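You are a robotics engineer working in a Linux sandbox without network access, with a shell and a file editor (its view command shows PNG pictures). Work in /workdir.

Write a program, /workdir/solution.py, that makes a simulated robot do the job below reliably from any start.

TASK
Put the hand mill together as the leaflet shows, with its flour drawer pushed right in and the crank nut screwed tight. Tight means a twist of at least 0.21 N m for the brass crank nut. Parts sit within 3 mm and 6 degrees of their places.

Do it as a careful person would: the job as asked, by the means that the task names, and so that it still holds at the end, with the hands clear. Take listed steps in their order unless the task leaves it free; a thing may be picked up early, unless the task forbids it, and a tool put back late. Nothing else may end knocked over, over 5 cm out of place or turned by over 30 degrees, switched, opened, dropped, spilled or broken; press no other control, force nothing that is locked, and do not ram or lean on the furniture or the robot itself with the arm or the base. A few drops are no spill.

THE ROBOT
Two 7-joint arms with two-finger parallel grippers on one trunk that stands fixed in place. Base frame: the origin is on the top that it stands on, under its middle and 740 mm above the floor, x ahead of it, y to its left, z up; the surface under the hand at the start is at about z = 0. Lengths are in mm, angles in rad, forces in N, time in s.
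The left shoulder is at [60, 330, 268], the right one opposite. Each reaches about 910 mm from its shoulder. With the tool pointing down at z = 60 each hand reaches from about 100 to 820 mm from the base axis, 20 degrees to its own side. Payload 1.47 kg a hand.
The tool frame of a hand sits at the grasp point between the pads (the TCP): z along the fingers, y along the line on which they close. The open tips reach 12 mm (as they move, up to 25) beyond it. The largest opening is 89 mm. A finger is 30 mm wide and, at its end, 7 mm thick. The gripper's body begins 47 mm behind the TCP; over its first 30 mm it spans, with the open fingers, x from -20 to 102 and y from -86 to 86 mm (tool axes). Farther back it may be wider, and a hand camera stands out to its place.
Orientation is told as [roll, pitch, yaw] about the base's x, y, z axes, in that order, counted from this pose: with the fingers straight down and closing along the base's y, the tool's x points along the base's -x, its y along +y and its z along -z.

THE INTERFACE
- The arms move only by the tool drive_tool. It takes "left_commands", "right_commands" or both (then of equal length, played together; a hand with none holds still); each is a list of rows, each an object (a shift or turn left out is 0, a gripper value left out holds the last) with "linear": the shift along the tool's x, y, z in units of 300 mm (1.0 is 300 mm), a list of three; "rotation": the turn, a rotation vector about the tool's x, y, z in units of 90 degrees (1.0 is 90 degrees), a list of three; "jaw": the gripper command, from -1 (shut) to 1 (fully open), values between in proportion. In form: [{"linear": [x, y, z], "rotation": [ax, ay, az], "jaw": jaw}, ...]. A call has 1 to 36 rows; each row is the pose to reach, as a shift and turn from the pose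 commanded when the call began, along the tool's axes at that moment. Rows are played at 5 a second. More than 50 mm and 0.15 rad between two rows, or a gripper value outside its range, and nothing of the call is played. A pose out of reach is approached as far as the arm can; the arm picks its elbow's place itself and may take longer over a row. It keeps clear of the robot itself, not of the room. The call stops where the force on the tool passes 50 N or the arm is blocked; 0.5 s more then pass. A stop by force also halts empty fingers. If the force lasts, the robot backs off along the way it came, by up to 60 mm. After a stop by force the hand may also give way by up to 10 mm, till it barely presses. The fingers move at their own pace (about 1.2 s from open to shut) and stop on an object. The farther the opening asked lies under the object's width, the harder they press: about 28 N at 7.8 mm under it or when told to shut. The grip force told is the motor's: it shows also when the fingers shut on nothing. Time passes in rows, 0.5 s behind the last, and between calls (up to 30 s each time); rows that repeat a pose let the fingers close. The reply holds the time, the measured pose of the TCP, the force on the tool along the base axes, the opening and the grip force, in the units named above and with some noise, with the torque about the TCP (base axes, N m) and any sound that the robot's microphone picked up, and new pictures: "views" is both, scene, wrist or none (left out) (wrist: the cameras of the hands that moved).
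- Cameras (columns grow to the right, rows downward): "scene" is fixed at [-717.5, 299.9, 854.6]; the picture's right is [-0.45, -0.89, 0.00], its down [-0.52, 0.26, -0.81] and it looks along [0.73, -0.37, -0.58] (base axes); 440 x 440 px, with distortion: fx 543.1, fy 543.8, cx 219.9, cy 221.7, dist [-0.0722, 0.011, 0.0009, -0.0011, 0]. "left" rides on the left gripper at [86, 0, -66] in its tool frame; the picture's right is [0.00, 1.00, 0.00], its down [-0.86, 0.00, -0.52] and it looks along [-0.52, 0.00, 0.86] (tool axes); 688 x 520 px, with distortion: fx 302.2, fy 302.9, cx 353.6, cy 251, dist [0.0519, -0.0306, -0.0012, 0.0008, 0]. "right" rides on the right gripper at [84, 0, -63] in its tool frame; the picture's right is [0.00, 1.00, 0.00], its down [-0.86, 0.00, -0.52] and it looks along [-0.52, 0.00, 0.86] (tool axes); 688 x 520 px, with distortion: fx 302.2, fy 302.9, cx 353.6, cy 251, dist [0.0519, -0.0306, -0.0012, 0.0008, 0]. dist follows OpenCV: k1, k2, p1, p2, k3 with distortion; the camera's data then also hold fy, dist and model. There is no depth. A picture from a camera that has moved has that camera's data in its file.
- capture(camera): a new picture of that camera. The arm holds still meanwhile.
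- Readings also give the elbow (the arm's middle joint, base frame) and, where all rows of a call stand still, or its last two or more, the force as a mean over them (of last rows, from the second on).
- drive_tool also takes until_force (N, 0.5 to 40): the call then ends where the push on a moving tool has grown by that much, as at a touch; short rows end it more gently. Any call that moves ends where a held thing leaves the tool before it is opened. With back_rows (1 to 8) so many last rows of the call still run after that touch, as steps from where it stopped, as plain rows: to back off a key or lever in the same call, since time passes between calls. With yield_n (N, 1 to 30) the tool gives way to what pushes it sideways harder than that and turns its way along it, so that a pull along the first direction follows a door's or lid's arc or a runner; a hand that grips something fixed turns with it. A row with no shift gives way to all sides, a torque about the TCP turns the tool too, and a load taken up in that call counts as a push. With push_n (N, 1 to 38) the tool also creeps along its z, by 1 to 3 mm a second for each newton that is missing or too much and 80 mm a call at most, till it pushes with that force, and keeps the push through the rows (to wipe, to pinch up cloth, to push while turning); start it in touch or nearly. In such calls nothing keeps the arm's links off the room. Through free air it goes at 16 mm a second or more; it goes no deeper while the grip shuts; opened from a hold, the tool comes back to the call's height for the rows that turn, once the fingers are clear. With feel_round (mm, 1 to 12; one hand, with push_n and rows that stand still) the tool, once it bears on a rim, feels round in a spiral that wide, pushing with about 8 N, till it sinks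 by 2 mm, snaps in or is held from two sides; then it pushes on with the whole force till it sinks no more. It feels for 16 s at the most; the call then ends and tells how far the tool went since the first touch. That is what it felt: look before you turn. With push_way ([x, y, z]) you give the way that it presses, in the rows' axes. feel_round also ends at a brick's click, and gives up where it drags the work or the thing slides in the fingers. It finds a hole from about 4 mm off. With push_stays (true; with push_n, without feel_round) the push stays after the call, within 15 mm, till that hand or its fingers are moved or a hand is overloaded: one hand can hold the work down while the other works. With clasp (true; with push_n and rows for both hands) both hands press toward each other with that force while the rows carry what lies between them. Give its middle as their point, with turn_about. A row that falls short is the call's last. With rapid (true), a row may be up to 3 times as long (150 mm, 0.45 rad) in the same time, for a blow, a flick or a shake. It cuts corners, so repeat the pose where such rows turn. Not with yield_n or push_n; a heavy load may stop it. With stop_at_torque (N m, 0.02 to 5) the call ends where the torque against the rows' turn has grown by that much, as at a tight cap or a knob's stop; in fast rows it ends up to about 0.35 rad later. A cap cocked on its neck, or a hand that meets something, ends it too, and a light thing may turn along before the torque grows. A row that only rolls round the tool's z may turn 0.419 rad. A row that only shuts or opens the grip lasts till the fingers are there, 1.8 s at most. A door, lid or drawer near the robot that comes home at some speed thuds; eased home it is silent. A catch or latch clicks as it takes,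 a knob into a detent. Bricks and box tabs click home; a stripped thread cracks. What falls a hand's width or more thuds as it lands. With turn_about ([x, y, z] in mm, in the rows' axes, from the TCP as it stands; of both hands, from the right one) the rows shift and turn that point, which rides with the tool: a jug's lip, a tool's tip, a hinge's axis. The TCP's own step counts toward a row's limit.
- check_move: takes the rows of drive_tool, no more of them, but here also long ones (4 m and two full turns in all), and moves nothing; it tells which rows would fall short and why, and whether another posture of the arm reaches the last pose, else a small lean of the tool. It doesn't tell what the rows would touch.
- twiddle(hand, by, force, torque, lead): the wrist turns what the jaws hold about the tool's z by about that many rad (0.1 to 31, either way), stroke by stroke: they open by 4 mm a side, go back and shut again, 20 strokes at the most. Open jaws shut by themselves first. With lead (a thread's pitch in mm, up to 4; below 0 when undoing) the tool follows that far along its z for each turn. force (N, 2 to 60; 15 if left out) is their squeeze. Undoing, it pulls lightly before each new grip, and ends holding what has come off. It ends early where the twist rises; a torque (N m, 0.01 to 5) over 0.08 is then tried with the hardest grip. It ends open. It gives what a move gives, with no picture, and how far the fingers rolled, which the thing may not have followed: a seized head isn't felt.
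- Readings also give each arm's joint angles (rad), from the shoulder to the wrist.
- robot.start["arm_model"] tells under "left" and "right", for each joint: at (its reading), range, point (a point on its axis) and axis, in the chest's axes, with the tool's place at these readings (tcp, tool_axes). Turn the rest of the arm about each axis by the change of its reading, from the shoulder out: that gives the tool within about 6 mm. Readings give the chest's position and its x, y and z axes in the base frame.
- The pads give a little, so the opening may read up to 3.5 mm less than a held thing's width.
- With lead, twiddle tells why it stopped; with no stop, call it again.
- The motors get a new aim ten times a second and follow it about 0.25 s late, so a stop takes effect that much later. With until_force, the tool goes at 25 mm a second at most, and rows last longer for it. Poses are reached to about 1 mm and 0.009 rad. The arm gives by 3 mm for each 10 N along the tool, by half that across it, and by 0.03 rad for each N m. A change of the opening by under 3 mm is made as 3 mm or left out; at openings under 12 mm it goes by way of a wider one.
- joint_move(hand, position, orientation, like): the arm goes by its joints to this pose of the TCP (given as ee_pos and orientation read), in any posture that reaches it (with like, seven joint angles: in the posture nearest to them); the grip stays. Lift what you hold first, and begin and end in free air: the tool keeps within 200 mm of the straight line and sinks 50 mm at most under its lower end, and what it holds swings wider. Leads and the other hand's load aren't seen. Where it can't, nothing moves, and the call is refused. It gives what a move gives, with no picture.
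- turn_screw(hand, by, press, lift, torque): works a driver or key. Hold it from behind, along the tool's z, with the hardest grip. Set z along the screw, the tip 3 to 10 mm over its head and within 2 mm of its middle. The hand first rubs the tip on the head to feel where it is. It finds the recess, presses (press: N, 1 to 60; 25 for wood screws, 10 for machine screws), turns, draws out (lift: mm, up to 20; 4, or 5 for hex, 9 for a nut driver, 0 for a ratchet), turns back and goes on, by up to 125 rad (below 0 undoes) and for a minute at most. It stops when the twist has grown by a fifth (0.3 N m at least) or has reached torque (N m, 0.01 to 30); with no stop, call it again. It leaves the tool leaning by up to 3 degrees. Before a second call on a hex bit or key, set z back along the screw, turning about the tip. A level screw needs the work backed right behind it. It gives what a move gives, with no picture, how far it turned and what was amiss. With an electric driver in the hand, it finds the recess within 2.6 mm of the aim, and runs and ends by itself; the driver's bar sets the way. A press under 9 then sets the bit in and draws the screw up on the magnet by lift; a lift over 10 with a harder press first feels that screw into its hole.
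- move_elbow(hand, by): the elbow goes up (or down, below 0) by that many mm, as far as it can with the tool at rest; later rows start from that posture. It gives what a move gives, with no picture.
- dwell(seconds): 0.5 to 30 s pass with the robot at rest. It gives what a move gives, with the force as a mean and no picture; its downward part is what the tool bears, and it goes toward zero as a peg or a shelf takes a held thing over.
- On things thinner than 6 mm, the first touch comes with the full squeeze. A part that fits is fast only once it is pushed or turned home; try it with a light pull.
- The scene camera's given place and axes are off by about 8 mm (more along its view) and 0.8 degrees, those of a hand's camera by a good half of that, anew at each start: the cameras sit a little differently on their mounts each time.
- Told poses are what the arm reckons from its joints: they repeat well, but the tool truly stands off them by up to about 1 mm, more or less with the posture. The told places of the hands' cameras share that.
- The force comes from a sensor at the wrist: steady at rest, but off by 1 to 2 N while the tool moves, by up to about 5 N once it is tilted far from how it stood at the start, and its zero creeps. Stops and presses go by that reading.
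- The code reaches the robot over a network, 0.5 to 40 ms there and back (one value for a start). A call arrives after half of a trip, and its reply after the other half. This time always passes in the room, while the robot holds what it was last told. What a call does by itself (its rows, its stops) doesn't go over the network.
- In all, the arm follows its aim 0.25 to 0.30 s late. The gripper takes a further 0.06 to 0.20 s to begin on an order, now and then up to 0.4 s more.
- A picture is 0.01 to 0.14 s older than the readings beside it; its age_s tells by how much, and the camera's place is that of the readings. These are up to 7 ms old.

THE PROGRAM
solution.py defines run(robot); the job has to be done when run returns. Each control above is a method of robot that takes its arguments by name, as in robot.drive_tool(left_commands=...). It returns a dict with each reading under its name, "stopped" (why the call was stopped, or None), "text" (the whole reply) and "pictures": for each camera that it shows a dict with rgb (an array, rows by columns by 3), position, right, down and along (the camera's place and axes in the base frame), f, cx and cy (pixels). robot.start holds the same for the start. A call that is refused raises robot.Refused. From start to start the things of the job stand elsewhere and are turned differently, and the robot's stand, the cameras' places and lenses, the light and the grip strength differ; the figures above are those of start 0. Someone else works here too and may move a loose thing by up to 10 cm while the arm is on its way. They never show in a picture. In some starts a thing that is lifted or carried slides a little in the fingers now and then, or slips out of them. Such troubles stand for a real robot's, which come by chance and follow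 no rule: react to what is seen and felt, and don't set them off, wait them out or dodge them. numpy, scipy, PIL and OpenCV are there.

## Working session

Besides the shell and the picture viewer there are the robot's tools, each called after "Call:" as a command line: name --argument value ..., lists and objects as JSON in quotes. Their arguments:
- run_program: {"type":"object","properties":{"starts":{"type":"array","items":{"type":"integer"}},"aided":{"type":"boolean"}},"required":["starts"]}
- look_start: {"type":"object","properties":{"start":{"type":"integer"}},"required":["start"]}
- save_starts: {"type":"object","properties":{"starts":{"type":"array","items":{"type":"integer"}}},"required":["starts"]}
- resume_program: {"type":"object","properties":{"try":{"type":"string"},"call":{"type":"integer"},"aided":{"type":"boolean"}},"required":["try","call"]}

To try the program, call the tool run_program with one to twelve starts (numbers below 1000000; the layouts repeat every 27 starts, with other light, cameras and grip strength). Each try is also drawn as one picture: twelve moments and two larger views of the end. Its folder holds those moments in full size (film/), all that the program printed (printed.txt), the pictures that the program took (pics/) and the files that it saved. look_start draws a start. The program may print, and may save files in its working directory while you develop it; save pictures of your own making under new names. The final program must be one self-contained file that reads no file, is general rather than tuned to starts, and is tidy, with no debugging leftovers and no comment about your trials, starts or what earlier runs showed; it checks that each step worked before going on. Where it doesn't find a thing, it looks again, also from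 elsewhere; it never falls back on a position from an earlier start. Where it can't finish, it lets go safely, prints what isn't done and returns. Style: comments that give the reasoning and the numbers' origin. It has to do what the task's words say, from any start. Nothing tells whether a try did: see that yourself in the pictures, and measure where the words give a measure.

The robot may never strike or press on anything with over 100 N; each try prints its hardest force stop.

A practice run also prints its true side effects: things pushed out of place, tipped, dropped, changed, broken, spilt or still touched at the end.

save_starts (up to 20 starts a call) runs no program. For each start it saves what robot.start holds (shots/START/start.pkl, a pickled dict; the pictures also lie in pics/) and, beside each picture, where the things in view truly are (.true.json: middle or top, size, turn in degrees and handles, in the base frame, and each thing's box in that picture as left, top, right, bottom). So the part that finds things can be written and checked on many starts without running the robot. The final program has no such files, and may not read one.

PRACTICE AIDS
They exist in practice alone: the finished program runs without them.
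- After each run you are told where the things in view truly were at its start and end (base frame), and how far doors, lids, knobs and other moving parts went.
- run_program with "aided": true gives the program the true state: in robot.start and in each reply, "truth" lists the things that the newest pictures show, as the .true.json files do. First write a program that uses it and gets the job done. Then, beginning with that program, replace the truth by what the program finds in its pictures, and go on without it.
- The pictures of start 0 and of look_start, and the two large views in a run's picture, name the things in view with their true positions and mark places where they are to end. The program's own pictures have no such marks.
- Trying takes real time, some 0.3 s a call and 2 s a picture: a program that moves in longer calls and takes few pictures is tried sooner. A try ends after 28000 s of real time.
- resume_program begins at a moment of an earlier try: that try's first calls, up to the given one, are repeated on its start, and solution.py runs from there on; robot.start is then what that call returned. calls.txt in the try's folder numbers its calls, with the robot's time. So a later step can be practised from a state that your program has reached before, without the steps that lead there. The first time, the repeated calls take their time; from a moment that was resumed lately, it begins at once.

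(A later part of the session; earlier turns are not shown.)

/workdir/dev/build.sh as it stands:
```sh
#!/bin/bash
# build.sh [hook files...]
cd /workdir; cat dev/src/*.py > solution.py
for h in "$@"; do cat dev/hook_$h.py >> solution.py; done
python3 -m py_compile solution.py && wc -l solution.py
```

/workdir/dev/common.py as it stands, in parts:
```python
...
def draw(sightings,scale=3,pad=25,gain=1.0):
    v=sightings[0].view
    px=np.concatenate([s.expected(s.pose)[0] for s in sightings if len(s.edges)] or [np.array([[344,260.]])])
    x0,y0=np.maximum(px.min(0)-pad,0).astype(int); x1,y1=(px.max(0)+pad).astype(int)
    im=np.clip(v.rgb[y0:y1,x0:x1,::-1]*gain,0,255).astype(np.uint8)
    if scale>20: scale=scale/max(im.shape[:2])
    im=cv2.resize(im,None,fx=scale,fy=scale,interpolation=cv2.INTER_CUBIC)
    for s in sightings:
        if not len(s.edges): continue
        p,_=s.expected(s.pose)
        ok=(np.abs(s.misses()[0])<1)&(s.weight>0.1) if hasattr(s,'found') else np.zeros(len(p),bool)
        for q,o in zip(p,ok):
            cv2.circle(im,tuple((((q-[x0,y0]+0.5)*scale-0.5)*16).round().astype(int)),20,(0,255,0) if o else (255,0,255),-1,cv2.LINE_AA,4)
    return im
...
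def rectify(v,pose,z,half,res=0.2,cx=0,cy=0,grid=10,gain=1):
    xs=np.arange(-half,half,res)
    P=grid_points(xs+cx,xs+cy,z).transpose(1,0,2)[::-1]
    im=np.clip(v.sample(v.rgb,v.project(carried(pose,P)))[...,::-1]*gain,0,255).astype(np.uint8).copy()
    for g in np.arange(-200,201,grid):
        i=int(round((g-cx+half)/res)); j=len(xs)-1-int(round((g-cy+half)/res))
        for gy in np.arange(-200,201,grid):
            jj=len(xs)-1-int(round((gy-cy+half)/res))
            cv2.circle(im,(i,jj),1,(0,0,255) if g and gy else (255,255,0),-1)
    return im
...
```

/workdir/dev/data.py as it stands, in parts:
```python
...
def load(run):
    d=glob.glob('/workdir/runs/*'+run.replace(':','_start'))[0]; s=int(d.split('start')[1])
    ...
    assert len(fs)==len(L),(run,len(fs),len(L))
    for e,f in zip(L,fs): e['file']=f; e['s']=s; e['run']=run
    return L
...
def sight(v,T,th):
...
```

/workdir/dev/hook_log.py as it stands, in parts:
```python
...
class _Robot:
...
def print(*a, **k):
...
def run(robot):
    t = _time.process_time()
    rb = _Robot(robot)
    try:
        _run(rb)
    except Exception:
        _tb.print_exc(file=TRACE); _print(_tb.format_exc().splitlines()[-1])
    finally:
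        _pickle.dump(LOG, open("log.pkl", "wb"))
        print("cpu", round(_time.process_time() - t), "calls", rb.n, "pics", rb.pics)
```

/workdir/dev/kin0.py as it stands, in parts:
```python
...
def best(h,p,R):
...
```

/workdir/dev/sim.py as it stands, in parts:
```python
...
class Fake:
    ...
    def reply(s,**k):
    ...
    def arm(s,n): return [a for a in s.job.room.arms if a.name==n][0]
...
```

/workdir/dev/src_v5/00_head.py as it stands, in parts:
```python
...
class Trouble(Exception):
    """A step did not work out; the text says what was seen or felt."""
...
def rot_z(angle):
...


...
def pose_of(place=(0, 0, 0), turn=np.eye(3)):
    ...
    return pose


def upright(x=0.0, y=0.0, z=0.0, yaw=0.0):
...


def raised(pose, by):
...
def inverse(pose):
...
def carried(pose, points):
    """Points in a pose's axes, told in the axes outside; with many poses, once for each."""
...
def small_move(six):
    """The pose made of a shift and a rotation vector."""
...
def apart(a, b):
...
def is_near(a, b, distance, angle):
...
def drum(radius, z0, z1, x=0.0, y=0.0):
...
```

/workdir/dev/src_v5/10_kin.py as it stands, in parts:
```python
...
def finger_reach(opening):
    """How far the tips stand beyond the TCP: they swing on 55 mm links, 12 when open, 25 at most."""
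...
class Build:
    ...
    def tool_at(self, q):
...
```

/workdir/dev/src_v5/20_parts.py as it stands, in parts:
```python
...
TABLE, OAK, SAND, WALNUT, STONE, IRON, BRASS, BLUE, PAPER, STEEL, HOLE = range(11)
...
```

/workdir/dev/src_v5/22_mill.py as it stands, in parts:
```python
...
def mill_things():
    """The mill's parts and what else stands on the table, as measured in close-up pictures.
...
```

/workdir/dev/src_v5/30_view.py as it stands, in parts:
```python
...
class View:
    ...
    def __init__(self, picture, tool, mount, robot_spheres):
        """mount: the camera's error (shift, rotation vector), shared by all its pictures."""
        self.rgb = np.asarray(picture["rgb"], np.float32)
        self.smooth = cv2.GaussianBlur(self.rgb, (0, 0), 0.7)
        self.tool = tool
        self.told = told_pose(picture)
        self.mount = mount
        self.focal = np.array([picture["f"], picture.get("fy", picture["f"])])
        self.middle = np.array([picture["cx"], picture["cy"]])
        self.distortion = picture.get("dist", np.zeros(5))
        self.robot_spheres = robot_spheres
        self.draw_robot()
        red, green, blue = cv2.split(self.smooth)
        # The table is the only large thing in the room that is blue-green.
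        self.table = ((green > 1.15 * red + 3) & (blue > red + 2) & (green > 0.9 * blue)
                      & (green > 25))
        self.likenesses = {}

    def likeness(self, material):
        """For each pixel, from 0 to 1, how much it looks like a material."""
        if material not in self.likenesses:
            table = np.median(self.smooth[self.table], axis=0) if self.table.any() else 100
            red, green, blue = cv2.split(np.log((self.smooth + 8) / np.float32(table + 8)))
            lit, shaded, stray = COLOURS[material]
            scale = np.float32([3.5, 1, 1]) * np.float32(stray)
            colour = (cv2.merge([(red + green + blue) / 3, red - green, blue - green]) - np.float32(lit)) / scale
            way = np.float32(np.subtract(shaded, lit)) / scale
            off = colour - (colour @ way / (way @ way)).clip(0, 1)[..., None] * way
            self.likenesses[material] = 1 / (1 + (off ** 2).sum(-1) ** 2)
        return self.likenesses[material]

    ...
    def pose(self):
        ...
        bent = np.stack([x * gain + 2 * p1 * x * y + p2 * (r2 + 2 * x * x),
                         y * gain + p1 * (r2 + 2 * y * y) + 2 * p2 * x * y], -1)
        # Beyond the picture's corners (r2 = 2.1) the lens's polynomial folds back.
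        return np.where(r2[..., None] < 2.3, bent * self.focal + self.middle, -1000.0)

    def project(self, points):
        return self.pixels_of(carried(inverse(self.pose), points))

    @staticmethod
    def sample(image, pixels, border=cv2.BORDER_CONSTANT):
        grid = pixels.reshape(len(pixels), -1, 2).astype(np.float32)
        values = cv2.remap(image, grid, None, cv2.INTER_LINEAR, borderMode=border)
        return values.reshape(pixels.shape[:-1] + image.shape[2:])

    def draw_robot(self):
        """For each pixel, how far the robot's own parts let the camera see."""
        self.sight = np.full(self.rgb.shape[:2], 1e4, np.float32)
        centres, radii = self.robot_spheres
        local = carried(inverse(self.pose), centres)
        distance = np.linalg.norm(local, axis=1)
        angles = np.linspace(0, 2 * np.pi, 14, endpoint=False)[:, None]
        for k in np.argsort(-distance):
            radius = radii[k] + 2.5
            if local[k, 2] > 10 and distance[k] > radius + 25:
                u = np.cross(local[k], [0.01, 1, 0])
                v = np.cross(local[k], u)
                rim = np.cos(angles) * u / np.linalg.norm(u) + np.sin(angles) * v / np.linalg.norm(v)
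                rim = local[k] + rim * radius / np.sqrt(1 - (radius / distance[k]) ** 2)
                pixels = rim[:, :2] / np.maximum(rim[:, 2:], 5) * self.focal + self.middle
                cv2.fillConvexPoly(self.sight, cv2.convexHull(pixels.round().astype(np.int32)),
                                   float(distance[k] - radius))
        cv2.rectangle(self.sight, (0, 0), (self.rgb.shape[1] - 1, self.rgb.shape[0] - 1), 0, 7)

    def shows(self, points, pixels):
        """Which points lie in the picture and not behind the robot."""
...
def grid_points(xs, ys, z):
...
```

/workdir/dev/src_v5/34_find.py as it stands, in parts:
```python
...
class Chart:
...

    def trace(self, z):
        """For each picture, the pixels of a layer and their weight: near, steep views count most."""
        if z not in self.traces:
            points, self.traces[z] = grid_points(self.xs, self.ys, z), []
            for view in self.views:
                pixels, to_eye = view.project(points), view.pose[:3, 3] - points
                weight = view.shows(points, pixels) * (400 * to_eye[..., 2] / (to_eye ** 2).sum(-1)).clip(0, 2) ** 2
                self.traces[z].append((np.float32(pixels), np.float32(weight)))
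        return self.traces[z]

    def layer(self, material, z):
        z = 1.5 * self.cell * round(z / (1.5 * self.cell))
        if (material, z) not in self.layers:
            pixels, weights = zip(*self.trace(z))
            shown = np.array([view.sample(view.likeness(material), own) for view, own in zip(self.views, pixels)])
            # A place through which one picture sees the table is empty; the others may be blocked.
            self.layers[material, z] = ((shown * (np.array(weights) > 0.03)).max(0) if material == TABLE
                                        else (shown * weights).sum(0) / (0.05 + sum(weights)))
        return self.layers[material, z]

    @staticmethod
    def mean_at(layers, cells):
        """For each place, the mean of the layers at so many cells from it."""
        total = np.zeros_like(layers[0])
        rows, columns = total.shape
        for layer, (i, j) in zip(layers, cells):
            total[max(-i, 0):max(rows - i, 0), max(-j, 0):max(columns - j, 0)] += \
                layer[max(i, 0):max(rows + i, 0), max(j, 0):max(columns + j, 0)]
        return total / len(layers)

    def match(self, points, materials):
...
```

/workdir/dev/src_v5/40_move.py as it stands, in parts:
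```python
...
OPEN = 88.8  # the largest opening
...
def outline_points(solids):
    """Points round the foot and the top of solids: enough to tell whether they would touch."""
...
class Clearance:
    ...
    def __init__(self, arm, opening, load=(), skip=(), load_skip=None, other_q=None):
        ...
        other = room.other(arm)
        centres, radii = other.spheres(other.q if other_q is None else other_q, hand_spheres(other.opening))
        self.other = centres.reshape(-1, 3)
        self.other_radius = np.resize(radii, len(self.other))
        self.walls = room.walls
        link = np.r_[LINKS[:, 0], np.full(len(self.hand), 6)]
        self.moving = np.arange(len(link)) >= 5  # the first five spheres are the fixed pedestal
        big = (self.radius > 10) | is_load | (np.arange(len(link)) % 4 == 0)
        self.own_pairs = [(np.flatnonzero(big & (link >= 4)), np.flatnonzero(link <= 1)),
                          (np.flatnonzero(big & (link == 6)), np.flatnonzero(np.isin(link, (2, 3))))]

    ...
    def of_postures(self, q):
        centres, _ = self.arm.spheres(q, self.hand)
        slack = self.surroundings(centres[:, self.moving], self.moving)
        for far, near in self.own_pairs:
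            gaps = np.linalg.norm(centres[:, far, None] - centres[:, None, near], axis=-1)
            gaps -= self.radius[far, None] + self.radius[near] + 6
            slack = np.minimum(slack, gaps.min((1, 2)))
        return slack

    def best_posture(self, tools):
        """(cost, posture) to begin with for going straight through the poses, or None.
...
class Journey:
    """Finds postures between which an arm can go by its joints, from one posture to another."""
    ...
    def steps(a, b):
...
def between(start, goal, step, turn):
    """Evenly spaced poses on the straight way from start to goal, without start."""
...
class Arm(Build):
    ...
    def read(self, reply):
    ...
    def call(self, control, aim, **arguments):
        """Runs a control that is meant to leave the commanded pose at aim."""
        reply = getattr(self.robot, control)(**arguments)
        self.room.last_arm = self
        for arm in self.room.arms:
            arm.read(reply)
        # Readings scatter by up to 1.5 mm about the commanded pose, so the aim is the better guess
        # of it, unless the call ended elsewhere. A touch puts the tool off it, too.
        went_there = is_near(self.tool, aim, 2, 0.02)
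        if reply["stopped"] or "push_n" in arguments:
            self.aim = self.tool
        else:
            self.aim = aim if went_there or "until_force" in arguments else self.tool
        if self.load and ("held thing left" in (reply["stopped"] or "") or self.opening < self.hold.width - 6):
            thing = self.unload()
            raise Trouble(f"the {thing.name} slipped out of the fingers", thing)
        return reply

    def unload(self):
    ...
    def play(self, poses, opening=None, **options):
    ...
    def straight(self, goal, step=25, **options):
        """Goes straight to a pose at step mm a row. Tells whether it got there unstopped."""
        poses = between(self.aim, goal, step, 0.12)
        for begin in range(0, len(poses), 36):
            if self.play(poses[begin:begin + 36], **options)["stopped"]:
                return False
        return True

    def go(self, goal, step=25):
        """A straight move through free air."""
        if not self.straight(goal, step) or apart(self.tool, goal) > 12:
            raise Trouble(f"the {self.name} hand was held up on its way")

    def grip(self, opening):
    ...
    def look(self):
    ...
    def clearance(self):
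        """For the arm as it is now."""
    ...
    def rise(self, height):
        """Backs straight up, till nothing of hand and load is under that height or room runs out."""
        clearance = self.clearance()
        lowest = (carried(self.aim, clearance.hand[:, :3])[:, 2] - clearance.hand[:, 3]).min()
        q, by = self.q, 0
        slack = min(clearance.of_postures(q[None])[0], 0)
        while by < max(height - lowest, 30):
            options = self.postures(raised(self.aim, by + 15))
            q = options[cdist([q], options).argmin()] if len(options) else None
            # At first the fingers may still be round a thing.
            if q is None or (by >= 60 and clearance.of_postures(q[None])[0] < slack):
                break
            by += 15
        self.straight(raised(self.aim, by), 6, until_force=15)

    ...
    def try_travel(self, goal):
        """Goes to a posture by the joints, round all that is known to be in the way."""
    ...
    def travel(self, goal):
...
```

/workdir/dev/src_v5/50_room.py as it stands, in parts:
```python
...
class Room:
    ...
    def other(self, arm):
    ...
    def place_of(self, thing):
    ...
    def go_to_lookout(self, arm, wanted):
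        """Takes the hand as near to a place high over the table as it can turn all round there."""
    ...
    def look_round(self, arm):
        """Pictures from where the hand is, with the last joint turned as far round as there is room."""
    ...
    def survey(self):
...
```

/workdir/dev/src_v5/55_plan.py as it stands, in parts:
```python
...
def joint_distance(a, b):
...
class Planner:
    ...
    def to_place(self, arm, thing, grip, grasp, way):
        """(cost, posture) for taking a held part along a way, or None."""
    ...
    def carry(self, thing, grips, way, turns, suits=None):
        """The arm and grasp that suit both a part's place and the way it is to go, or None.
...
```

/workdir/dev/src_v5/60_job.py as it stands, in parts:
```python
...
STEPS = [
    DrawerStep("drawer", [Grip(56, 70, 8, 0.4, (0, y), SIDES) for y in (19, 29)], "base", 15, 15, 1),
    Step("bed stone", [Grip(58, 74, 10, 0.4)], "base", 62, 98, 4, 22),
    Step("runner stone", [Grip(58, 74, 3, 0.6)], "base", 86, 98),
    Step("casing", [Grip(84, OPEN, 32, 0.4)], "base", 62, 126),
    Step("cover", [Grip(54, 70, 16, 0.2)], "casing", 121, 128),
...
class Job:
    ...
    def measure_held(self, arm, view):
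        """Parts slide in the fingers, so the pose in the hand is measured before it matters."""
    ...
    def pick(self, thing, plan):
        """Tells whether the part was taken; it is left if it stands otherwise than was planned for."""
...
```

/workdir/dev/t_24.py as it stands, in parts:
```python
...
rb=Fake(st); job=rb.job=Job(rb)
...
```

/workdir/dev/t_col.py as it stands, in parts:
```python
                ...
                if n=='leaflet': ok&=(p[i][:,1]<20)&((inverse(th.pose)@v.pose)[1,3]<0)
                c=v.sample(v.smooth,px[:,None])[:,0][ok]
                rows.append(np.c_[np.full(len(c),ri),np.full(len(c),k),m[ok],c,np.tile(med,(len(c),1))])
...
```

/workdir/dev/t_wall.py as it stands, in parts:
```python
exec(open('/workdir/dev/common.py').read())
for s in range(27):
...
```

View /workdir/dev/v.png

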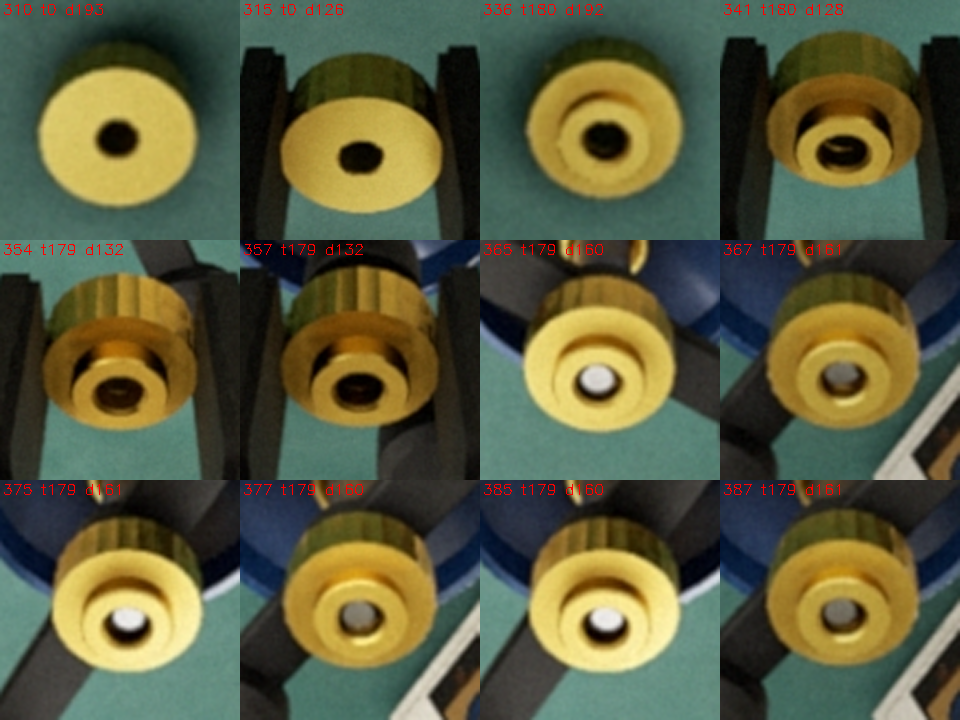

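```bash
cd /workdir; python3 - <<'E'
import re
def sub(f,a,b,n=1):
    s=open(f).read(); assert s.count(a)>=1,(f,a); assert n!=1 or s.count(a)==1,(f,a,s.count(a)); open(f,'w').write(s.replace(a,b))
f='dev/src/40_move.py'
sub(f,'''        self.own_pairs = [(np.flatnonzero(big & (link >= 4)), np.flatnonzero(link <= 1)),
                          (np.flatnonzero(big & (link == 6)), np.flatnonzero(np.isin(link, (2, 3))))]''',
'''        # The robot itself keeps the hand up to 22 mm off the spheres of the pedestal and upper arm.
        self.own_pairs = [(np.flatnonzero(big & (link == 6)), np.flatnonzero(link <= 1), 24),
                          (np.flatnonzero(np.isin(link, (4, 5))), np.flatnonzero(link <= 1), 8),
                          (np.flatnonzero(big & (link == 6)), np.flatnonzero(np.isin(link, (2, 3))), 8)]''')
sub(f,'for far, near in self.own_pairs:','for far, near, margin in self.own_pairs:')
sub(f,'self.radius[far, None] + self.radius[near] + 6','self.radius[far, None] + self.radius[near] + margin')
sub(f,'''        went_there = is_near(self.tool, aim, 2, 0.02)
        if reply["stopped"] or "push_n" in arguments:
            self.aim = self.tool
        else:
            self.aim = aim if went_there or "until_force" in arguments else self.tool
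''','''        went_there = is_near(self.tool, aim, *((6, 0.06) if "until_force" in arguments else (2, 0.02)))
        self.aim = aim if went_there and not reply["stopped"] and "push_n" not in arguments else self.tool
''')
sub(f,'''        for begin in range(0, len(poses), 36):
            if self.play(poses[begin:begin + 36], **options)["stopped"]:
                return False
        return True
''','''        for rows in (poses[begin:begin + 36] for begin in range(0, len(poses), 36)):
            if self.play(rows, **options)["stopped"]:
                return False
            if not is_near(self.tool, rows[-1], 12, 0.15):
                raise Trouble(f"the {self.name} arm could not follow its way")
        return True
''')
sub(f,'''        if not self.straight(goal, step) or apart(self.tool, goal) > 12:''','''        if not self.straight(goal, step):''')
sub(f,'''        self.straight(raised(self.aim, by), 6, until_force=15)''','''        self.play(between(self.aim, raised(self.aim, by), 12, 1), until_force=15)''')
f='dev/src/30_view.py'
sub(f,'''        self.rgb = np.asarray(picture["rgb"], np.float32)
        self.smooth = cv2.GaussianBlur(self.rgb, (0, 0), 0.7)''','''        self.smooth = cv2.GaussianBlur(np.asarray(picture["rgb"], np.float32), (0, 0), 0.7)''')
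sub(f,'''For each pixel, from 0 to 1, how much''','''For each pixel, from 0 to 255, how much''')
sub(f,'''self.likenesses[material] = 1 / (1 + (off ** 2).sum(-1) ** 2)''','''self.likenesses[material] = np.uint8(255 / (1 + (off ** 2).sum(-1) ** 2))''')
sub(f,'self.rgb.shape','self.smooth.shape',0)
f='dev/src/34_find.py'
s=open(f).read(); a=s.index('    def trace(self, z):'); b=s.index('    @staticmethod\n    def mean_at')
s=s[:a]+'''    def trace(self, z):
        """For each picture: the cells of a layer that it shows, their pixels and their weight.
        Near, steep views count most."""
        if z not in self.traces:
            points, self.traces[z] = grid_points(self.xs, self.ys, z), []
            for view in self.views:
                pixels, to_eye = view.project(points), view.pose[:3, 3] - points
                weight = view.shows(points, pixels) * (400 * to_eye[..., 2] / (to_eye ** 2).sum(-1)).clip(0, 2) ** 2
                cells = np.flatnonzero(weight > 0.01)
                columns, rows = np.int32(pixels.reshape(-1, 2)[cells].round().T)
                self.traces[z].append((np.int32(cells), rows * view.sight.shape[1] + columns,
                                       np.float16(weight.flat[cells])))
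        return self.traces[z]

    def layer(self, material, z):
        z = 1.5 * self.cell * round(z / (1.5 * self.cell))
        if (material, z) not in self.layers:
            total, weights = np.zeros((2, len(self.xs) * len(self.ys)), np.float32)
            for view, (cells, pixels, weight) in zip(self.views, self.trace(z)):
                shown = view.likeness(material).ravel()[pixels] / np.float32(255)
                if material == TABLE:
                    # A place through which one picture sees the table is empty; the others may be blocked.
                    total[cells] = np.maximum(total[cells], shown * (weight > 0.03))
                else:
                    total[cells] += shown * weight
                    weights[cells] += weight
            self.layers[material, z] = (total if material == TABLE else total / (0.05 + weights)).reshape(len(self.xs), -1)
        return self.layers[material, z]

'''+s[b:]
open(f,'w').write(s)
sub('dev/common.py','v.rgb[y0:y1','v.smooth[y0:y1'); sub('dev/common.py','v.sample(v.rgb,','v.sample(v.smooth,')
sub('dev/hook_log.py','''"pics", rb.pics)''','''"pics", rb.pics, "MB", __import__("resource").getrusage(0).ru_maxrss // 1000)''')
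E
cd dev; timeout 300 python3 t_24.py | tail -11; python3 - <<'E'
import pickle
L=pickle.load(open('/workdir/runs/022_start22/log.pkl','rb'))
print([t for t in L[-1]['truth'] if 'nut' in t['name']])
E
```

```text
leaflet [619.58  43.84   0.  ] 2.0 299 MB
base [ 409.9  -151.07    0.  ] 5.5 409 MB
casing [335.25  22.06   0.  ] 0.1 409 MB
hopper [ 652.33 -244.18    0.  ] 0.5 409 MB
holder [ 719.77 -340.76    0.  ] 0.5 409 MB
cover [121.36 151.68   0.  ] 0.3 409 MB
drawer [194.86 -66.7    0.  ] 1.0 443 MB
runner stone [ 273.2  -351.64    0.  ] 0.4 443 MB
bed stone [ 445.14 -477.4     0.  ] 0.3 443 MB
crank [290.55 171.9    0.  ] 1.1 464 MB
nut [ 515.09 -300.7     0.  ] 0.1 464 MB
[{'name': 'brass crank nut', 'centre': [421.0, -112.0, 249.0], 'size': [29.0, 29.0, 17.0], 'yaw': 99.0, 'tilt': 179, 'foot_top_z': [240.0, 257.0]}]
```

```bash
cd /workdir; cat > dev/hook_drop.py <<'E'

PRESENT = True
def _present(job, arm):
    room = job.room; other = room.other(arm); th = arm.load; sgn = -arm.mirror
    mid = np.array([0, 0, th.height / 2])
    for x, z, yaw in product((380, 300, 450), (400, 450), (0, 0.4, -0.4)):
        # the holder points across to the other arm, camera up
        d = np.array([np.sin(yaw), -sgn * np.cos(yaw), 0.0]) * 1
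        d[1] = -np.sign(arm.shoulder[1]) * abs(d[1])
        R = np.array([[0, 0, 1.0], np.cross(d, [0, 0, 1.0]), d]).T
        P = np.array([x, 0, z]); tool = pose_of(P - R @ carried(th.in_hand, mid), R)
        plan = arm.clearance().best_posture([tool])
        if plan and arm.try_travel(plan[1]): break
    else:
        print("TROUBLE", "no presentation"); return
    job.measure_held(arm, arm.look())
    side = np.cross(d, [0, 0, 1.0]); side *= np.sign(side[0])
    for u in (d + [0, 0, 0.25], d + [0, 0, 1.0], d - 0.9 * side + [0, 0, 0.3], 0.3 * d - 0.5 * side + [0, 0, 1.0]):
        u = u / np.linalg.norm(u); best = None
        for roll in np.arange(8) * np.pi / 4:
            a = np.cross(u, [1, 0.1, 0]); a /= np.linalg.norm(a)
            cam = pose_of(P + u * (190 + th.height / 2), np.array([a, np.cross(-u, a), -u]).T @ rot_z(roll))
            plan = other.clearance().best_posture([cam @ inverse(other.camera)])
            if plan:
                c = plan[0] + 0.5 * joint_distance(other.q, plan[1])
                if not best or c < best[0]: best = (c, plan[1])
        if best and other.try_travel(best[1]):
            other.look(); LOG[-1]["where"] = "present"; LOG[-1]["shown"] = (th.name, arm.tool @ th.in_hand)
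    other.travel(other.home)

def run(robot):
    rb = _Robot(robot); job = Job(rb); room = job.room
    rng = np.random.default_rng(int(abs(robot.start["left_ee_pos"][0] * 1000 + robot.start["pictures"]["left"]["rgb"].sum())))
    try:
        room.survey()
        for k in rng.permutation(9):
            step = STEPS[k]; th = job.things[step.name]
            try:
                way = [job.mill.pose @ p for p in step.way(np.eye(4))]
                for _ in range(2):
                    plan = job.planner.carry(th, step.grips, way[:1], step.turns)
                    if not plan or job.pick(th, plan): break
                if not th.held: print("TROUBLE", "skip", th.name); continue
                arm = plan.arm
                if PRESENT:
                    q0 = arm.q; _present(job, arm); arm.travel(q0)
                goal = job.planner.to_place(arm, th, arm.hold, inverse(th.in_hand), [way[0]]) 
                for t in step.turns:
                    p = job.planner.to_place(arm, th, arm.hold, inverse(th.in_hand), [way[0] @ t])
                    if p and (not goal or joint_distance(arm.q, p[1]) < joint_distance(arm.q, goal[1])): goal = p
                route = Journey(arm.clearance(), arm.q, goal[1], 6).route()
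                qs = np.concatenate([Journey.steps(a, b) for a, b in zip(route, route[1:])])
                for _ in range(20):
                    q = qs[rng.integers(len(qs))]
                    if np.linalg.norm((arm.tool_at(q) - job.mill.pose)[:2, 3]) > 100: break
                arm.travel(q)
                arm.straight(arm.aim @ small_move(np.r_[0, 0, 0, rng.normal(0, 0.12, 2), 0]), until_force=5)
                at = room.place_of(th); arm.unload(); arm.grip(OPEN); rb.dwell(seconds=3)
                TRUTH.pop([n for n, v in TRUE_NAMES.items() if v[0] == th.name][0], None)
                th.pose = None; arm.rise(200); room.go_to_lookout(arm, at[:2]); n0 = len(LOG); room.look_round(arm)
                t = [t for n, t in TRUTH.items() if TRUE_NAMES.get(n, ("",))[0] == th.name]
                for e in LOG[n0:]: e["dropped"] = th.name
                print("TROUBLE", th.name, "from", at.round(), "->", t and (t[0]["centre"], t[0]["tilt"], t[0]["foot_top_z"]))
                if t:
                    room.unknown = room.unknown + [drum(max(t[0]["size"]) / 2, 0, t[0]["foot_top_z"][1], *t[0]["centre"][:2])]
            except Trouble as e:
                print("TROUBLE", step.name, e)
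                a = room.last_arm
                if a.load: a.unload()
                a.grip(OPEN); a.rise(200)
    except Exception:
        _tb.print_exc(file=TRACE); _print(_tb.format_exc().splitlines()[-1])
    finally:
        _pickle.dump(LOG, open("log.pkl", "wb"))
E
dev/build.sh log drop
```

```text
2495 solution.py
```

Call:
run_program --starts '[3,6]' --aided true

```text
start 3: the program ran to its end; ended at 628 s after 430 calls; force stops 0; side effects: none; picture: runs/024_start3/film.png
truly, at the start (base frame, mm): hand mill base middle [447.0, -132.0, 49.0], turned -135.0 degrees; flour drawer middle [137.0, -83.0, 20.0], turned -50.0 degrees; grey bed stone middle [424.0, -434.0, 12.0], turned 27.0 degrees; beige runner stone middle [332.0, -374.0, 20.0], turned 31.0 degrees; stone casing middle [336.0, 171.0, 33.0], turned 153.0 degrees; mill cover middle [234.0, -252.0, 14.0], turned -101.0 degrees; blue hopper middle [387.0, -268.0, 30.0], turned -129.0 degrees; drive shaft middle [590.0, -253.0, 80.0], turned -67.0 degrees; mill crank middle [241.0, 88.0, 23.0], turned 138.0 degrees; brass crank nut middle [571.0, -422.0, 9.0], turned 105.0 degrees; mill leaflet middle [617.0, 18.0, 133.0], turned -38.0 degrees; shaft holder middle [590.0, -253.0, 20.0], turned -67.0 degrees
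truly, at the end (base frame, mm): hand mill base middle [447.0, -132.0, 49.0], turned -135.0 degrees; flour drawer middle [137.0, -83.0, 20.0], turned -50.0 degrees; grey bed stone middle [463.0, -304.0, 12.0], turned 82.0 degrees; beige runner stone middle [317.0, -337.0, 20.0], turned 70.0 degrees; stone casing middle [439.0, -7.0, 42.0], turned 152.0 degrees; mill cover middle [302.0, -203.0, 14.0], turned -93.0 degrees; blue hopper middle [403.0, -248.0, 30.0], turned -124.0 degrees; drive shaft middle [640.0, -170.0, 7.0], turned 23.0 degrees; mill crank middle [319.0, -88.0, 33.0], turned -169.0 degrees; brass crank nut middle [552.0, -374.0, 9.0], turned -48.0 degrees; shaft holder middle [592.0, -260.0, 20.0], turned -68.0 degrees
solution.py:1209: UserWarning: Gimbal lock detected. Setting third angle to zero since it is not possible to uniquely determine all angles.
  return self.leg(start, q[4]) and self.leg(q[4], goal)
TROUBLE hopper from [ 403. -251.   82.] -> ([403.0, -248.0, 30.0], 0, [0.0, 60.0])
TROUBLE nut from [ 570. -419.   82.] -> ([552.0, -374.0, 9.0], 180, [0.0, 17.0])
TROUBLE shaft from [ 564. -232.   95.] -> ([640.0, -170.0, 7.0], 90, [-2.0, 16.0])
TROUBLE casing from [444.   5. 146.] -> ([438.0, -8.0, 42.0], 14, [-3.0, 87.0])
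TROUBLE cover the fingers did not close on the cover
TROUBLE bed stone from [ 465. -294.  100.] -> ([463.0, -304.0, 12.0], 0, [0.0, 24.0])
TROUBLE crank from [417. -48. 210.] -> ([319.0, -88.0, 33.0], 45, [-7.0, 73.0])
TROUBLE runner stone from [ 370. -366.  102.] -> ([317.0, -337.0, 20.0], 0, [0.0, 40.0])
TROUBLE skip drawer

start 6: the program ran to its end; ended at 722 s after 507 calls; force stops 0; side effects: quern crank was dropped, not set down; quern shaft was dropped, not set down; quern nut was dropped, not set down; picture: runs/024_start6/film.png
truly, at the start (base frame, mm): hand mill base middle [277.0, -346.0, 49.0], turned -159.0 degrees; flour drawer middle [303.0, -78.0, 20.0], turned 94.0 degrees; grey bed stone middle [789.0, -351.0, 12.0], turned -177.0 degrees; beige runner stone middle [398.0, -470.0, 20.0], turned -80.0 degrees; stone casing middle [385.0, 24.0, 33.0], turned -49.0 degrees; mill cover middle [164.0, 27.0, 14.0], turned -33.0 degrees; blue hopper middle [514.0, -146.0, 30.0], turned -40.0 degrees; drive shaft middle [635.0, -407.0, 80.0], turned -42.0 degrees; mill crank middle [141.0, 187.0, 23.0], turned 83.0 degrees; brass crank nut middle [558.0, -246.0, 9.0], turned -10.0 degrees; shaft holder middle [635.0, -407.0, 20.0], turned -42.0 degrees; mill leaflet middle [678.0, -64.0, 133.0], turned -45.0 degrees
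truly, at the end (base frame, mm): hand mill base middle [277.0, -346.0, 49.0], turned -159.0 degrees; flour drawer middle [294.0, -170.0, 20.0], turned 139.0 degrees; grey bed stone middle [773.0, -369.0, 12.0], turned 170.0 degrees; beige runner stone middle [388.0, -465.0, 20.0], turned -85.0 degrees; stone casing middle [415.0, 1.0, 33.0], turned -42.0 degrees; mill cover middle [185.0, 65.0, 14.0], turned -34.0 degrees; blue hopper middle [506.0, -172.0, 30.0], turned -36.0 degrees; drive shaft middle [498.0, -455.0, 7.0], turned 15.0 degrees; mill crank middle [394.0, -235.0, 15.0], turned 146.0 degrees; brass crank nut middle [436.0, -342.0, 9.0], turned 67.0 degrees
solution.py:1209: UserWarning: Gimbal lock detected. Setting third angle to zero since it is not possible to uniquely determine all angles.
  return self.leg(start, q[4]) and self.leg(q[4], goal)
TROUBLE hopper from [ 503. -167.   92.] -> ([506.0, -172.0, 30.0], 0, [0.0, 60.0])
TROUBLE shaft from [ 479. -362.  195.] -> ([498.0, -455.0, 7.0], 90, [-1.0, 16.0])
TROUBLE bed stone from [ 777. -355.   94.] -> ([773.0, -369.0, 12.0], 0, [0.0, 24.0])
TROUBLE nut from [ 479. -314.  201.] -> ([436.0, -342.0, 9.0], 0, [0.0, 17.0])
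TROUBLE cover the cover slipped out of the fingers
TROUBLE runner stone from [ 390. -460.   91.] -> ([388.0, -465.0, 20.0], 0, [0.0, 40.0])
solution.py:1191: UserWarning: Gimbal lock detected. Setting third angle to zero since it is not possible to uniquely determine all angles.
  if (all(self.leg(a, b) for a, b in zip(route, route[1:]))
TROUBLE crank from [ 378. -255.  207.] -> ([394.0, -235.0, 15.0], 90, [-8.0, 37.0])
TROUBLE casing from [387.   7.  77.] -> ([415.0, 1.0, 33.0], 0, [0.0, 66.0])
TROUBLE drawer from [ 288. -158.   68.] -> ([294.0, -170.0, 20.0], 0, [0.0, 40.0])
```

```bash
cd /workdir; grep -B7 -E "TROUBLE cover" runs/024_start*/trace.txt | sed -E 's/runs.024_//; s/.trace.txt//' | cut -c1-200; cat > dev/t_pr.py <<'E'
from data import *
ims=[]
for run in sys.argv[1].split(','):
  for e in load(run):
    if e['where']!='present' or e['shown'][0] not in sys.argv[2].split(','): continue
    n,pose=e['shown']; th=mill_things()[n]
    v=view(e,e['mount']); c=carried(pose,np.array([0,0,th.height/2])); d=np.linalg.norm(v.pose[:3,3]-c)
    R=np.linalg.norm(outline_points(th.solids)-[0,0,th.height/2],axis=1).max()
    p=v.project(c[None])[0].astype(int); r=int(302*R*1.15/d)
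    im=cv2.imread(e['file'])[max(p[1]-r,0):p[1]+r,max(p[0]-r,0):p[0]+r]
    im=cv2.resize(im,(240,240),interpolation=cv2.INTER_CUBIC); cv2.putText(im,f"{n} {e['call']}",(2,14),0,0.5,(0,0,255)); ims.append(im)
while len(ims)%4: ims.append(ims[0]*0)
cv2.imwrite('/workdir/dev/v.png',np.vstack([np.hstack(ims[i:i+4]) for i in range(0,len(ims),4)]))
E
cd dev; python3 t_pr.py 024:6 "bed stone,runner stone,casing,cover,hopper,nut"
```

```text
start3-258 t=376.8 l leg<<genexpr><try_travel<travel 0  aim [342.4 114.9 311.3] off [-1.2 -1.1  0.3] [ 3. -2.  2.] F [-0.1  0.6  0.2] M [-0.08 -0.01  0.  ] w 69.6  
start3-259 t=379.3 l leg<<genexpr><try_travel<travel 0  aim [ 236.7 -247.7  110. ] off [-0.5  0.7 -0. ] [ 1. -1. -4.] F [0.4 0.4 0.4] M [-0.06  0.05 -0.01] w 69.6  
start3-#   m measure_standing cover 0.97 [-1.5  0.2  0.2] [ 0. -0.  0.]
start3-261 t=380.1 l play<straight<go<pick 1  aim [ 235.2 -247.6  110. ] off [-0.1 -0.3 -0. ] [ 1. -1. -4.] F [0.1 0.3 0.2] M [-0.05  0.01  0.  ] w 69.6  
start3-262 t=384.2 l play<straight<pick 18 {'until_force': 5.0} aim [ 235.2 -247.6   40.5] off [-0.4  0.4  0.1] [-1. -3. -4.] F [0.1 0.5 0.6] M [-0.06  0.01  0.  ] w 69.6  
start3-263 t=386.0 l play<grip<pick 1  aim [ 235.2 -247.6   40.5] off [-0.3  0.2 -0.1] [ 1. -1. -4.] F [0.2 0.6 0.2] M [-0.09  0.03  0.01] w 0.0  
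start3-264 t=387.9 l play<grip<pick 1  aim [ 235.2 -247.6   40.5] off [-0.3  0.2  0. ] [ 1. -1. -4.] F [0.1 0.3 0.6] M [-0.03  0.01  0.  ] w 69.6  
start3:# TROUBLE cover the fingers did not close on the cover
--
start6-277 t=398.9 r leg<leg<leg<<genexpr> 0  aim [318.8  17.4 392.1] off [-0.8 -0.2  0.1] [-1.  2. -0.] F [ 1.2 -2.3 -0.7] M [0.22 0.03 0.03] w 54.0  
start6-278 t=399.8 r leg<leg<leg<leg 0  aim [287.7  38.9 363.4] off [-0.5  0.1 -0.2] [-1.  0. -2.] F [ 1.  -2.  -0.7] M [ 0.25  0.05 -0.01] w 54.0  
start6-279 t=400.7 r leg<leg<leg<leg 0  aim [258.7  54.7 321.7] off [-0.6  0.5  0.4] [ 2. -2.  1.] F [ 0.7 -2.1 -0.2] M [ 0.26  0.03 -0.04] w 54.0  
start6-280 t=401.7 r leg<leg<leg<leg 0  aim [232.3  61.9 271. ] off [-0.4  0.4 -0.2] [-0.  2. -4.] F [ 0.6 -2.2 -0.2] M [ 0.3   0.05 -0.03] w 54.0  
start6-281 t=402.6 r leg<leg<leg<leg 0  aim [208.2  59.2 215.9] off [-0.6 -0.   0.3] [ 7. -2. -1.] F [ 0.8 -1.6 -0.3] M [ 0.23  0.08 -0.02] w 54.0  
start6-282 t=403.5 r leg<leg<leg<leg 0  aim [185.7  46.7 160.9] off [-1.   0.  -0.6] [-0.  4. -1.] F [ 0.  -1.5  0.7] M [ 0.21 -0.02 -0.02] w 50.8  {'heard': 'thud'}
start6-283 t=404.1 r leg<leg<leg<leg 0  aim [163.8  26.2 109.6] off [ -2.1  29.7 -51.7] [-107.  170.   61.] F [ 0.2 -1.3  0.7] M [ 0.2   0.03 -0.01] w 22.8 stopped (right hand): the held thing left th
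start6:# TROUBLE cover the cover slipped out of the fingers
```

View /workdir/dev/v.png

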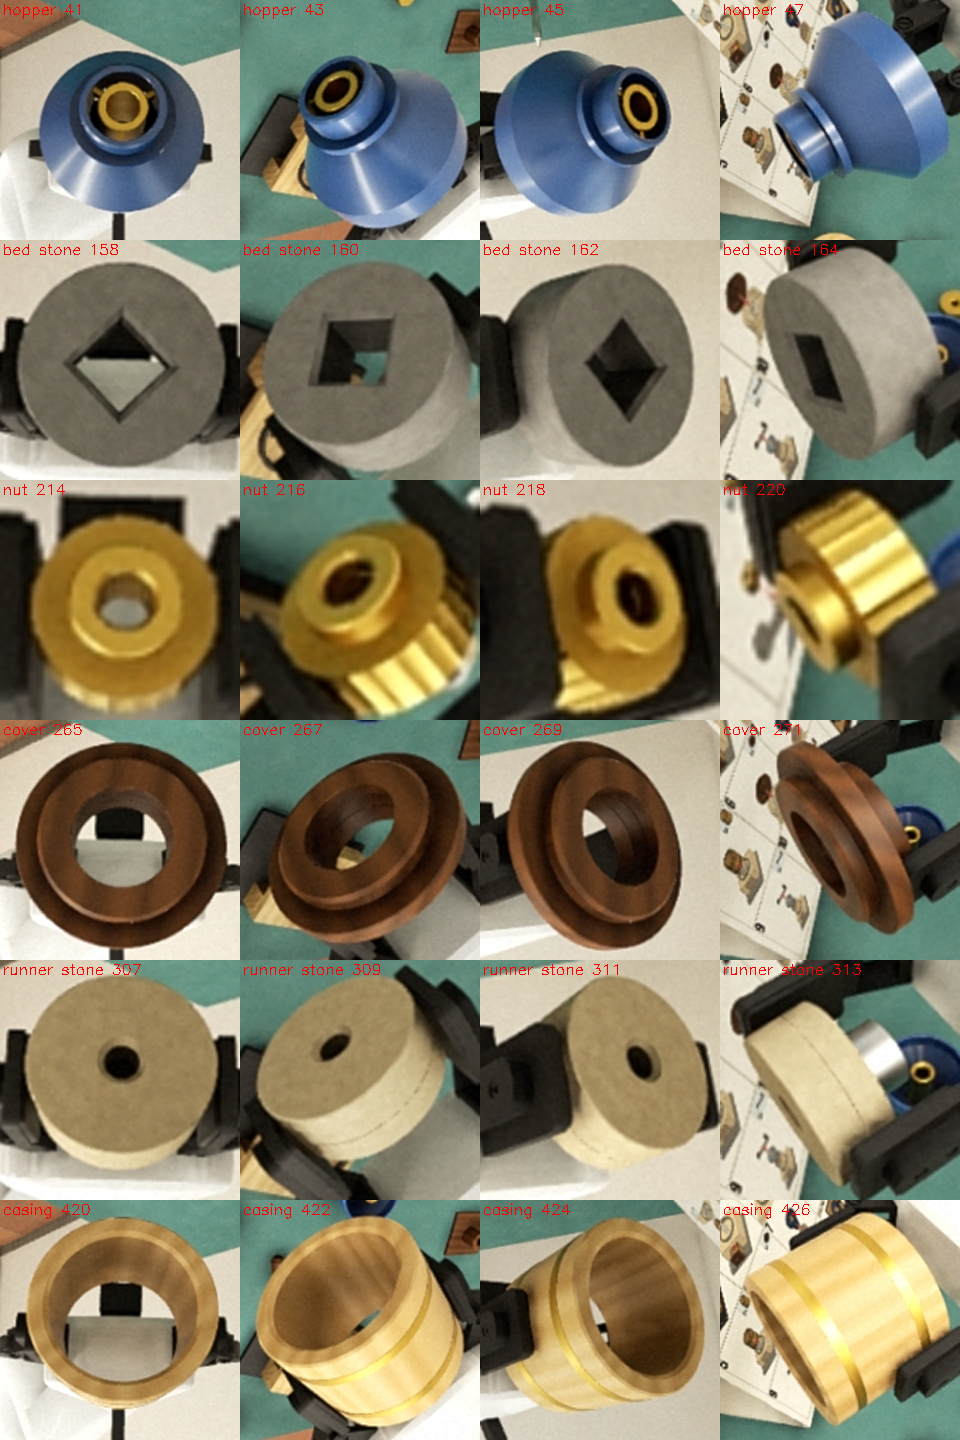

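```bash
cd /workdir; cat > dev/t_dr.py <<'E'
from data import *
ims=[]
for run in sys.argv[1].split(','):
  for e in load(run):
    if e.get('dropped') not in sys.argv[2].split(','): continue
    n=e['dropped']; t=[t for t in e['truth'] or [] if TRUE_NAMES.get(t['name'],[0])[0]==n]
    if not t: continue
    v=view(e,e['mount']); c=np.array(t[0]['centre'],float); d=np.linalg.norm(v.pose[:3,3]-c)
    p=v.project(c[None])[0].astype(int); r=int(302*(max(t[0]['size'])*0.6+10)/d)
    im=cv2.copyMakeBorder(cv2.imread(e['file']),200,200,200,200,0)[p[1]-r+200:p[1]+r+200,p[0]-r+200:p[0]+r+200]
    im=cv2.resize(im,(240,240),interpolation=cv2.INTER_CUBIC); cv2.putText(im,f"{n} {e['call']}",(2,14),0,0.5,(0,0,255)); ims.append(im)
while len(ims)%4: ims.append(ims[0]*0)
cv2.imwrite('/workdir/dev/v.png',np.vstack([np.hstack(ims[i:i+4]) for i in range(0,len(ims),4)]))
E
cd dev; python3 t_dr.py 024:3,024:6 "shaft,crank"; cd ..; cat > dev/hook_meet.py <<'E'


def run(robot):
    room = Room(robot); room.unknown = []
    A, B = room.arms
    def tool(d, x, P):
        d = np.array(d, float); d /= np.linalg.norm(d); x = np.array(x, float); x -= d * (x @ d); x /= np.linalg.norm(x)
        return pose_of(P, np.array([x, np.cross(d, x), d]).T)
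    for k, (dA, xA, wA, dB, xB, wB) in enumerate([((0, 1, 0), (0, 0, 1), 17, (0, -1, 0), (1, 0, 0), 44), ((0, 1, 0), (0, 0, 1), 17, (0, -1, 0), (0, 0, 1), 44),
                                                  ((0, 1, -1), (0, -1, -1), 15, (0, -1, -1), (1, 0, 0), 40)]):
        P = np.array([380, 0, 420.])
        tA = tool(dA, xA, P) @ upright(z=-finger_reach(wA)); tB = tool(dB, xB, P) @ upright(z=-finger_reach(wB))
        A.grip(wA); B.grip(wB)
        B.travel(B.home)
        pl = A.clearance().best_posture([tA]); print("A", pl); A.travel(pl[1])
        pl = B.clearance().best_posture([tB @ upright(z=-110)]); print("B", pl); B.travel(pl[1])
        r = B.play(between(B.aim, tB @ upright(z=3), 4, 0.1), until_force=4)
        print(k, (inverse(tB) @ B.tool)[:3, 3].round(1), [v for kk, v in r.items() if "out of reach" in kk], r["stopped"])
        B.look()
        B.straight(tB @ upright(z=-110))
E
dev/build.sh meet
```

```text
2332 solution.py
```

Call:
run_program --starts '[3]' --aided true

```text
start 3: the program crashed; ended at 4 s after 3 calls; force stops 0; side effects: none; picture: runs/025_start3/film.png
truly, at the start (base frame, mm): hand mill base middle [447.0, -132.0, 49.0], turned -135.0 degrees; flour drawer middle [137.0, -83.0, 20.0], turned -50.0 degrees; grey bed stone middle [424.0, -434.0, 12.0], turned 27.0 degrees; beige runner stone middle [332.0, -374.0, 20.0], turned 31.0 degrees; stone casing middle [336.0, 171.0, 33.0], turned 153.0 degrees; mill cover middle [234.0, -252.0, 14.0], turned -101.0 degrees; blue hopper middle [387.0, -268.0, 30.0], turned -129.0 degrees; drive shaft middle [590.0, -253.0, 80.0], turned -67.0 degrees; mill crank middle [241.0, 88.0, 23.0], turned 138.0 degrees; brass crank nut middle [571.0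, -422.0, 9.0], turned 105.0 degrees; mill leaflet middle [617.0, 18.0, 133.0], turned -38.0 degrees; shaft holder middle [590.0, -253.0, 20.0], turned -67.0 degrees
truly, at the end (base frame, mm): hand mill base middle [447.0, -132.0, 49.0], turned -135.0 degrees; flour drawer middle [137.0, -83.0, 20.0], turned -50.0 degrees; grey bed stone middle [424.0, -434.0, 12.0], turned 27.0 degrees; beige runner stone middle [332.0, -374.0, 20.0], turned 31.0 degrees; stone casing middle [336.0, 171.0, 33.0], turned 153.0 degrees; mill cover middle [234.0, -252.0, 14.0], turned -101.0 degrees; blue hopper middle [387.0, -268.0, 30.0], turned -129.0 degrees; drive shaft middle [590.0, -253.0, 80.0], turned -67.0 degrees; mill crank middle [241.0, 88.0, 23.0], turned 138.0 degrees; brass crank nut middle [571.0, -422.0, 9.0], turned 105.0 degrees; mill leaflet middle [617.0, 18.0, 133.0], turned -38.0 degrees; shaft holder middle [590.0, -253.0, 20.0], turned -67.0 degrees
A None
Traceback (most recent call last):
  File "solution.py", line 2327, in run
    pl = A.clearance().best_posture([tA]); print("A", pl); A.travel(pl[1])
                                                                    ~~^^^
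TypeError: 'NoneType' object is not subscriptable
```

View /workdir/dev/v.png

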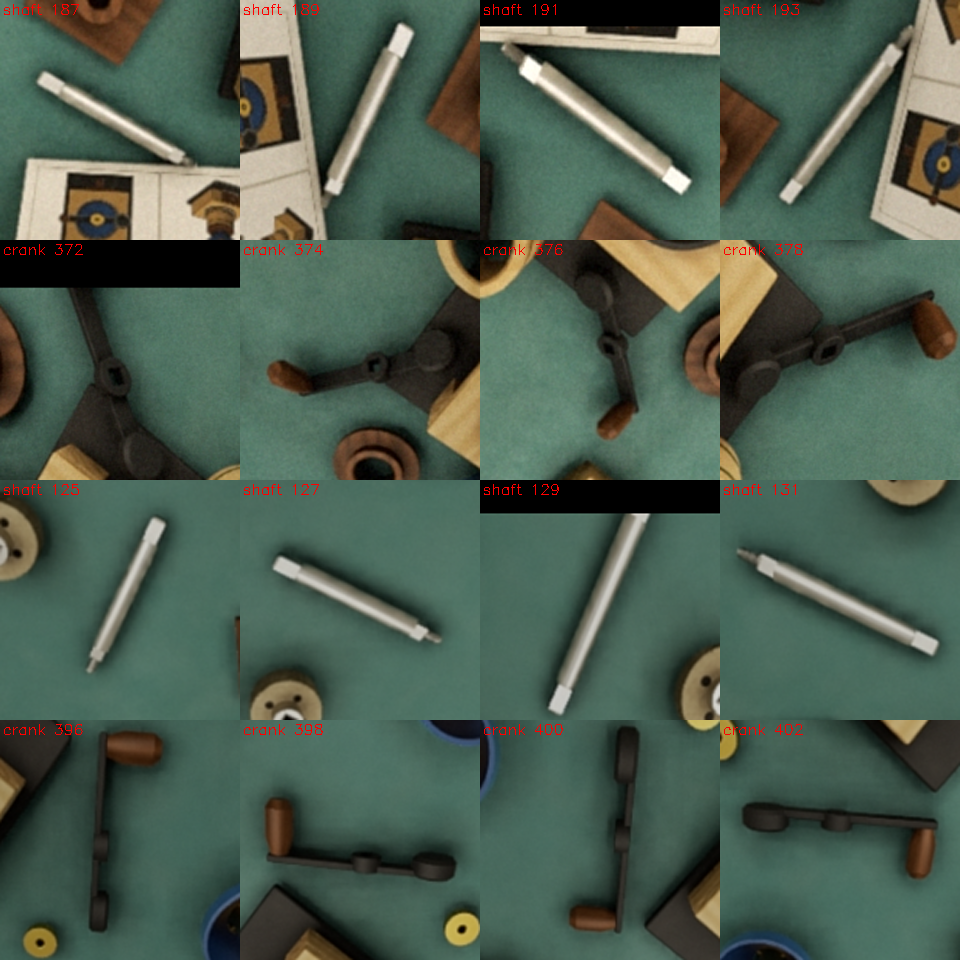

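```bash
cd /workdir; sed -i 's/room = Room(robot); room.unknown = \[\]/room = Room(robot); room.survey(); [a.travel(a.home) for a in room.arms]/' dev/hook_meet.py; dev/build.sh meet
```

```text
2332 solution.py
```

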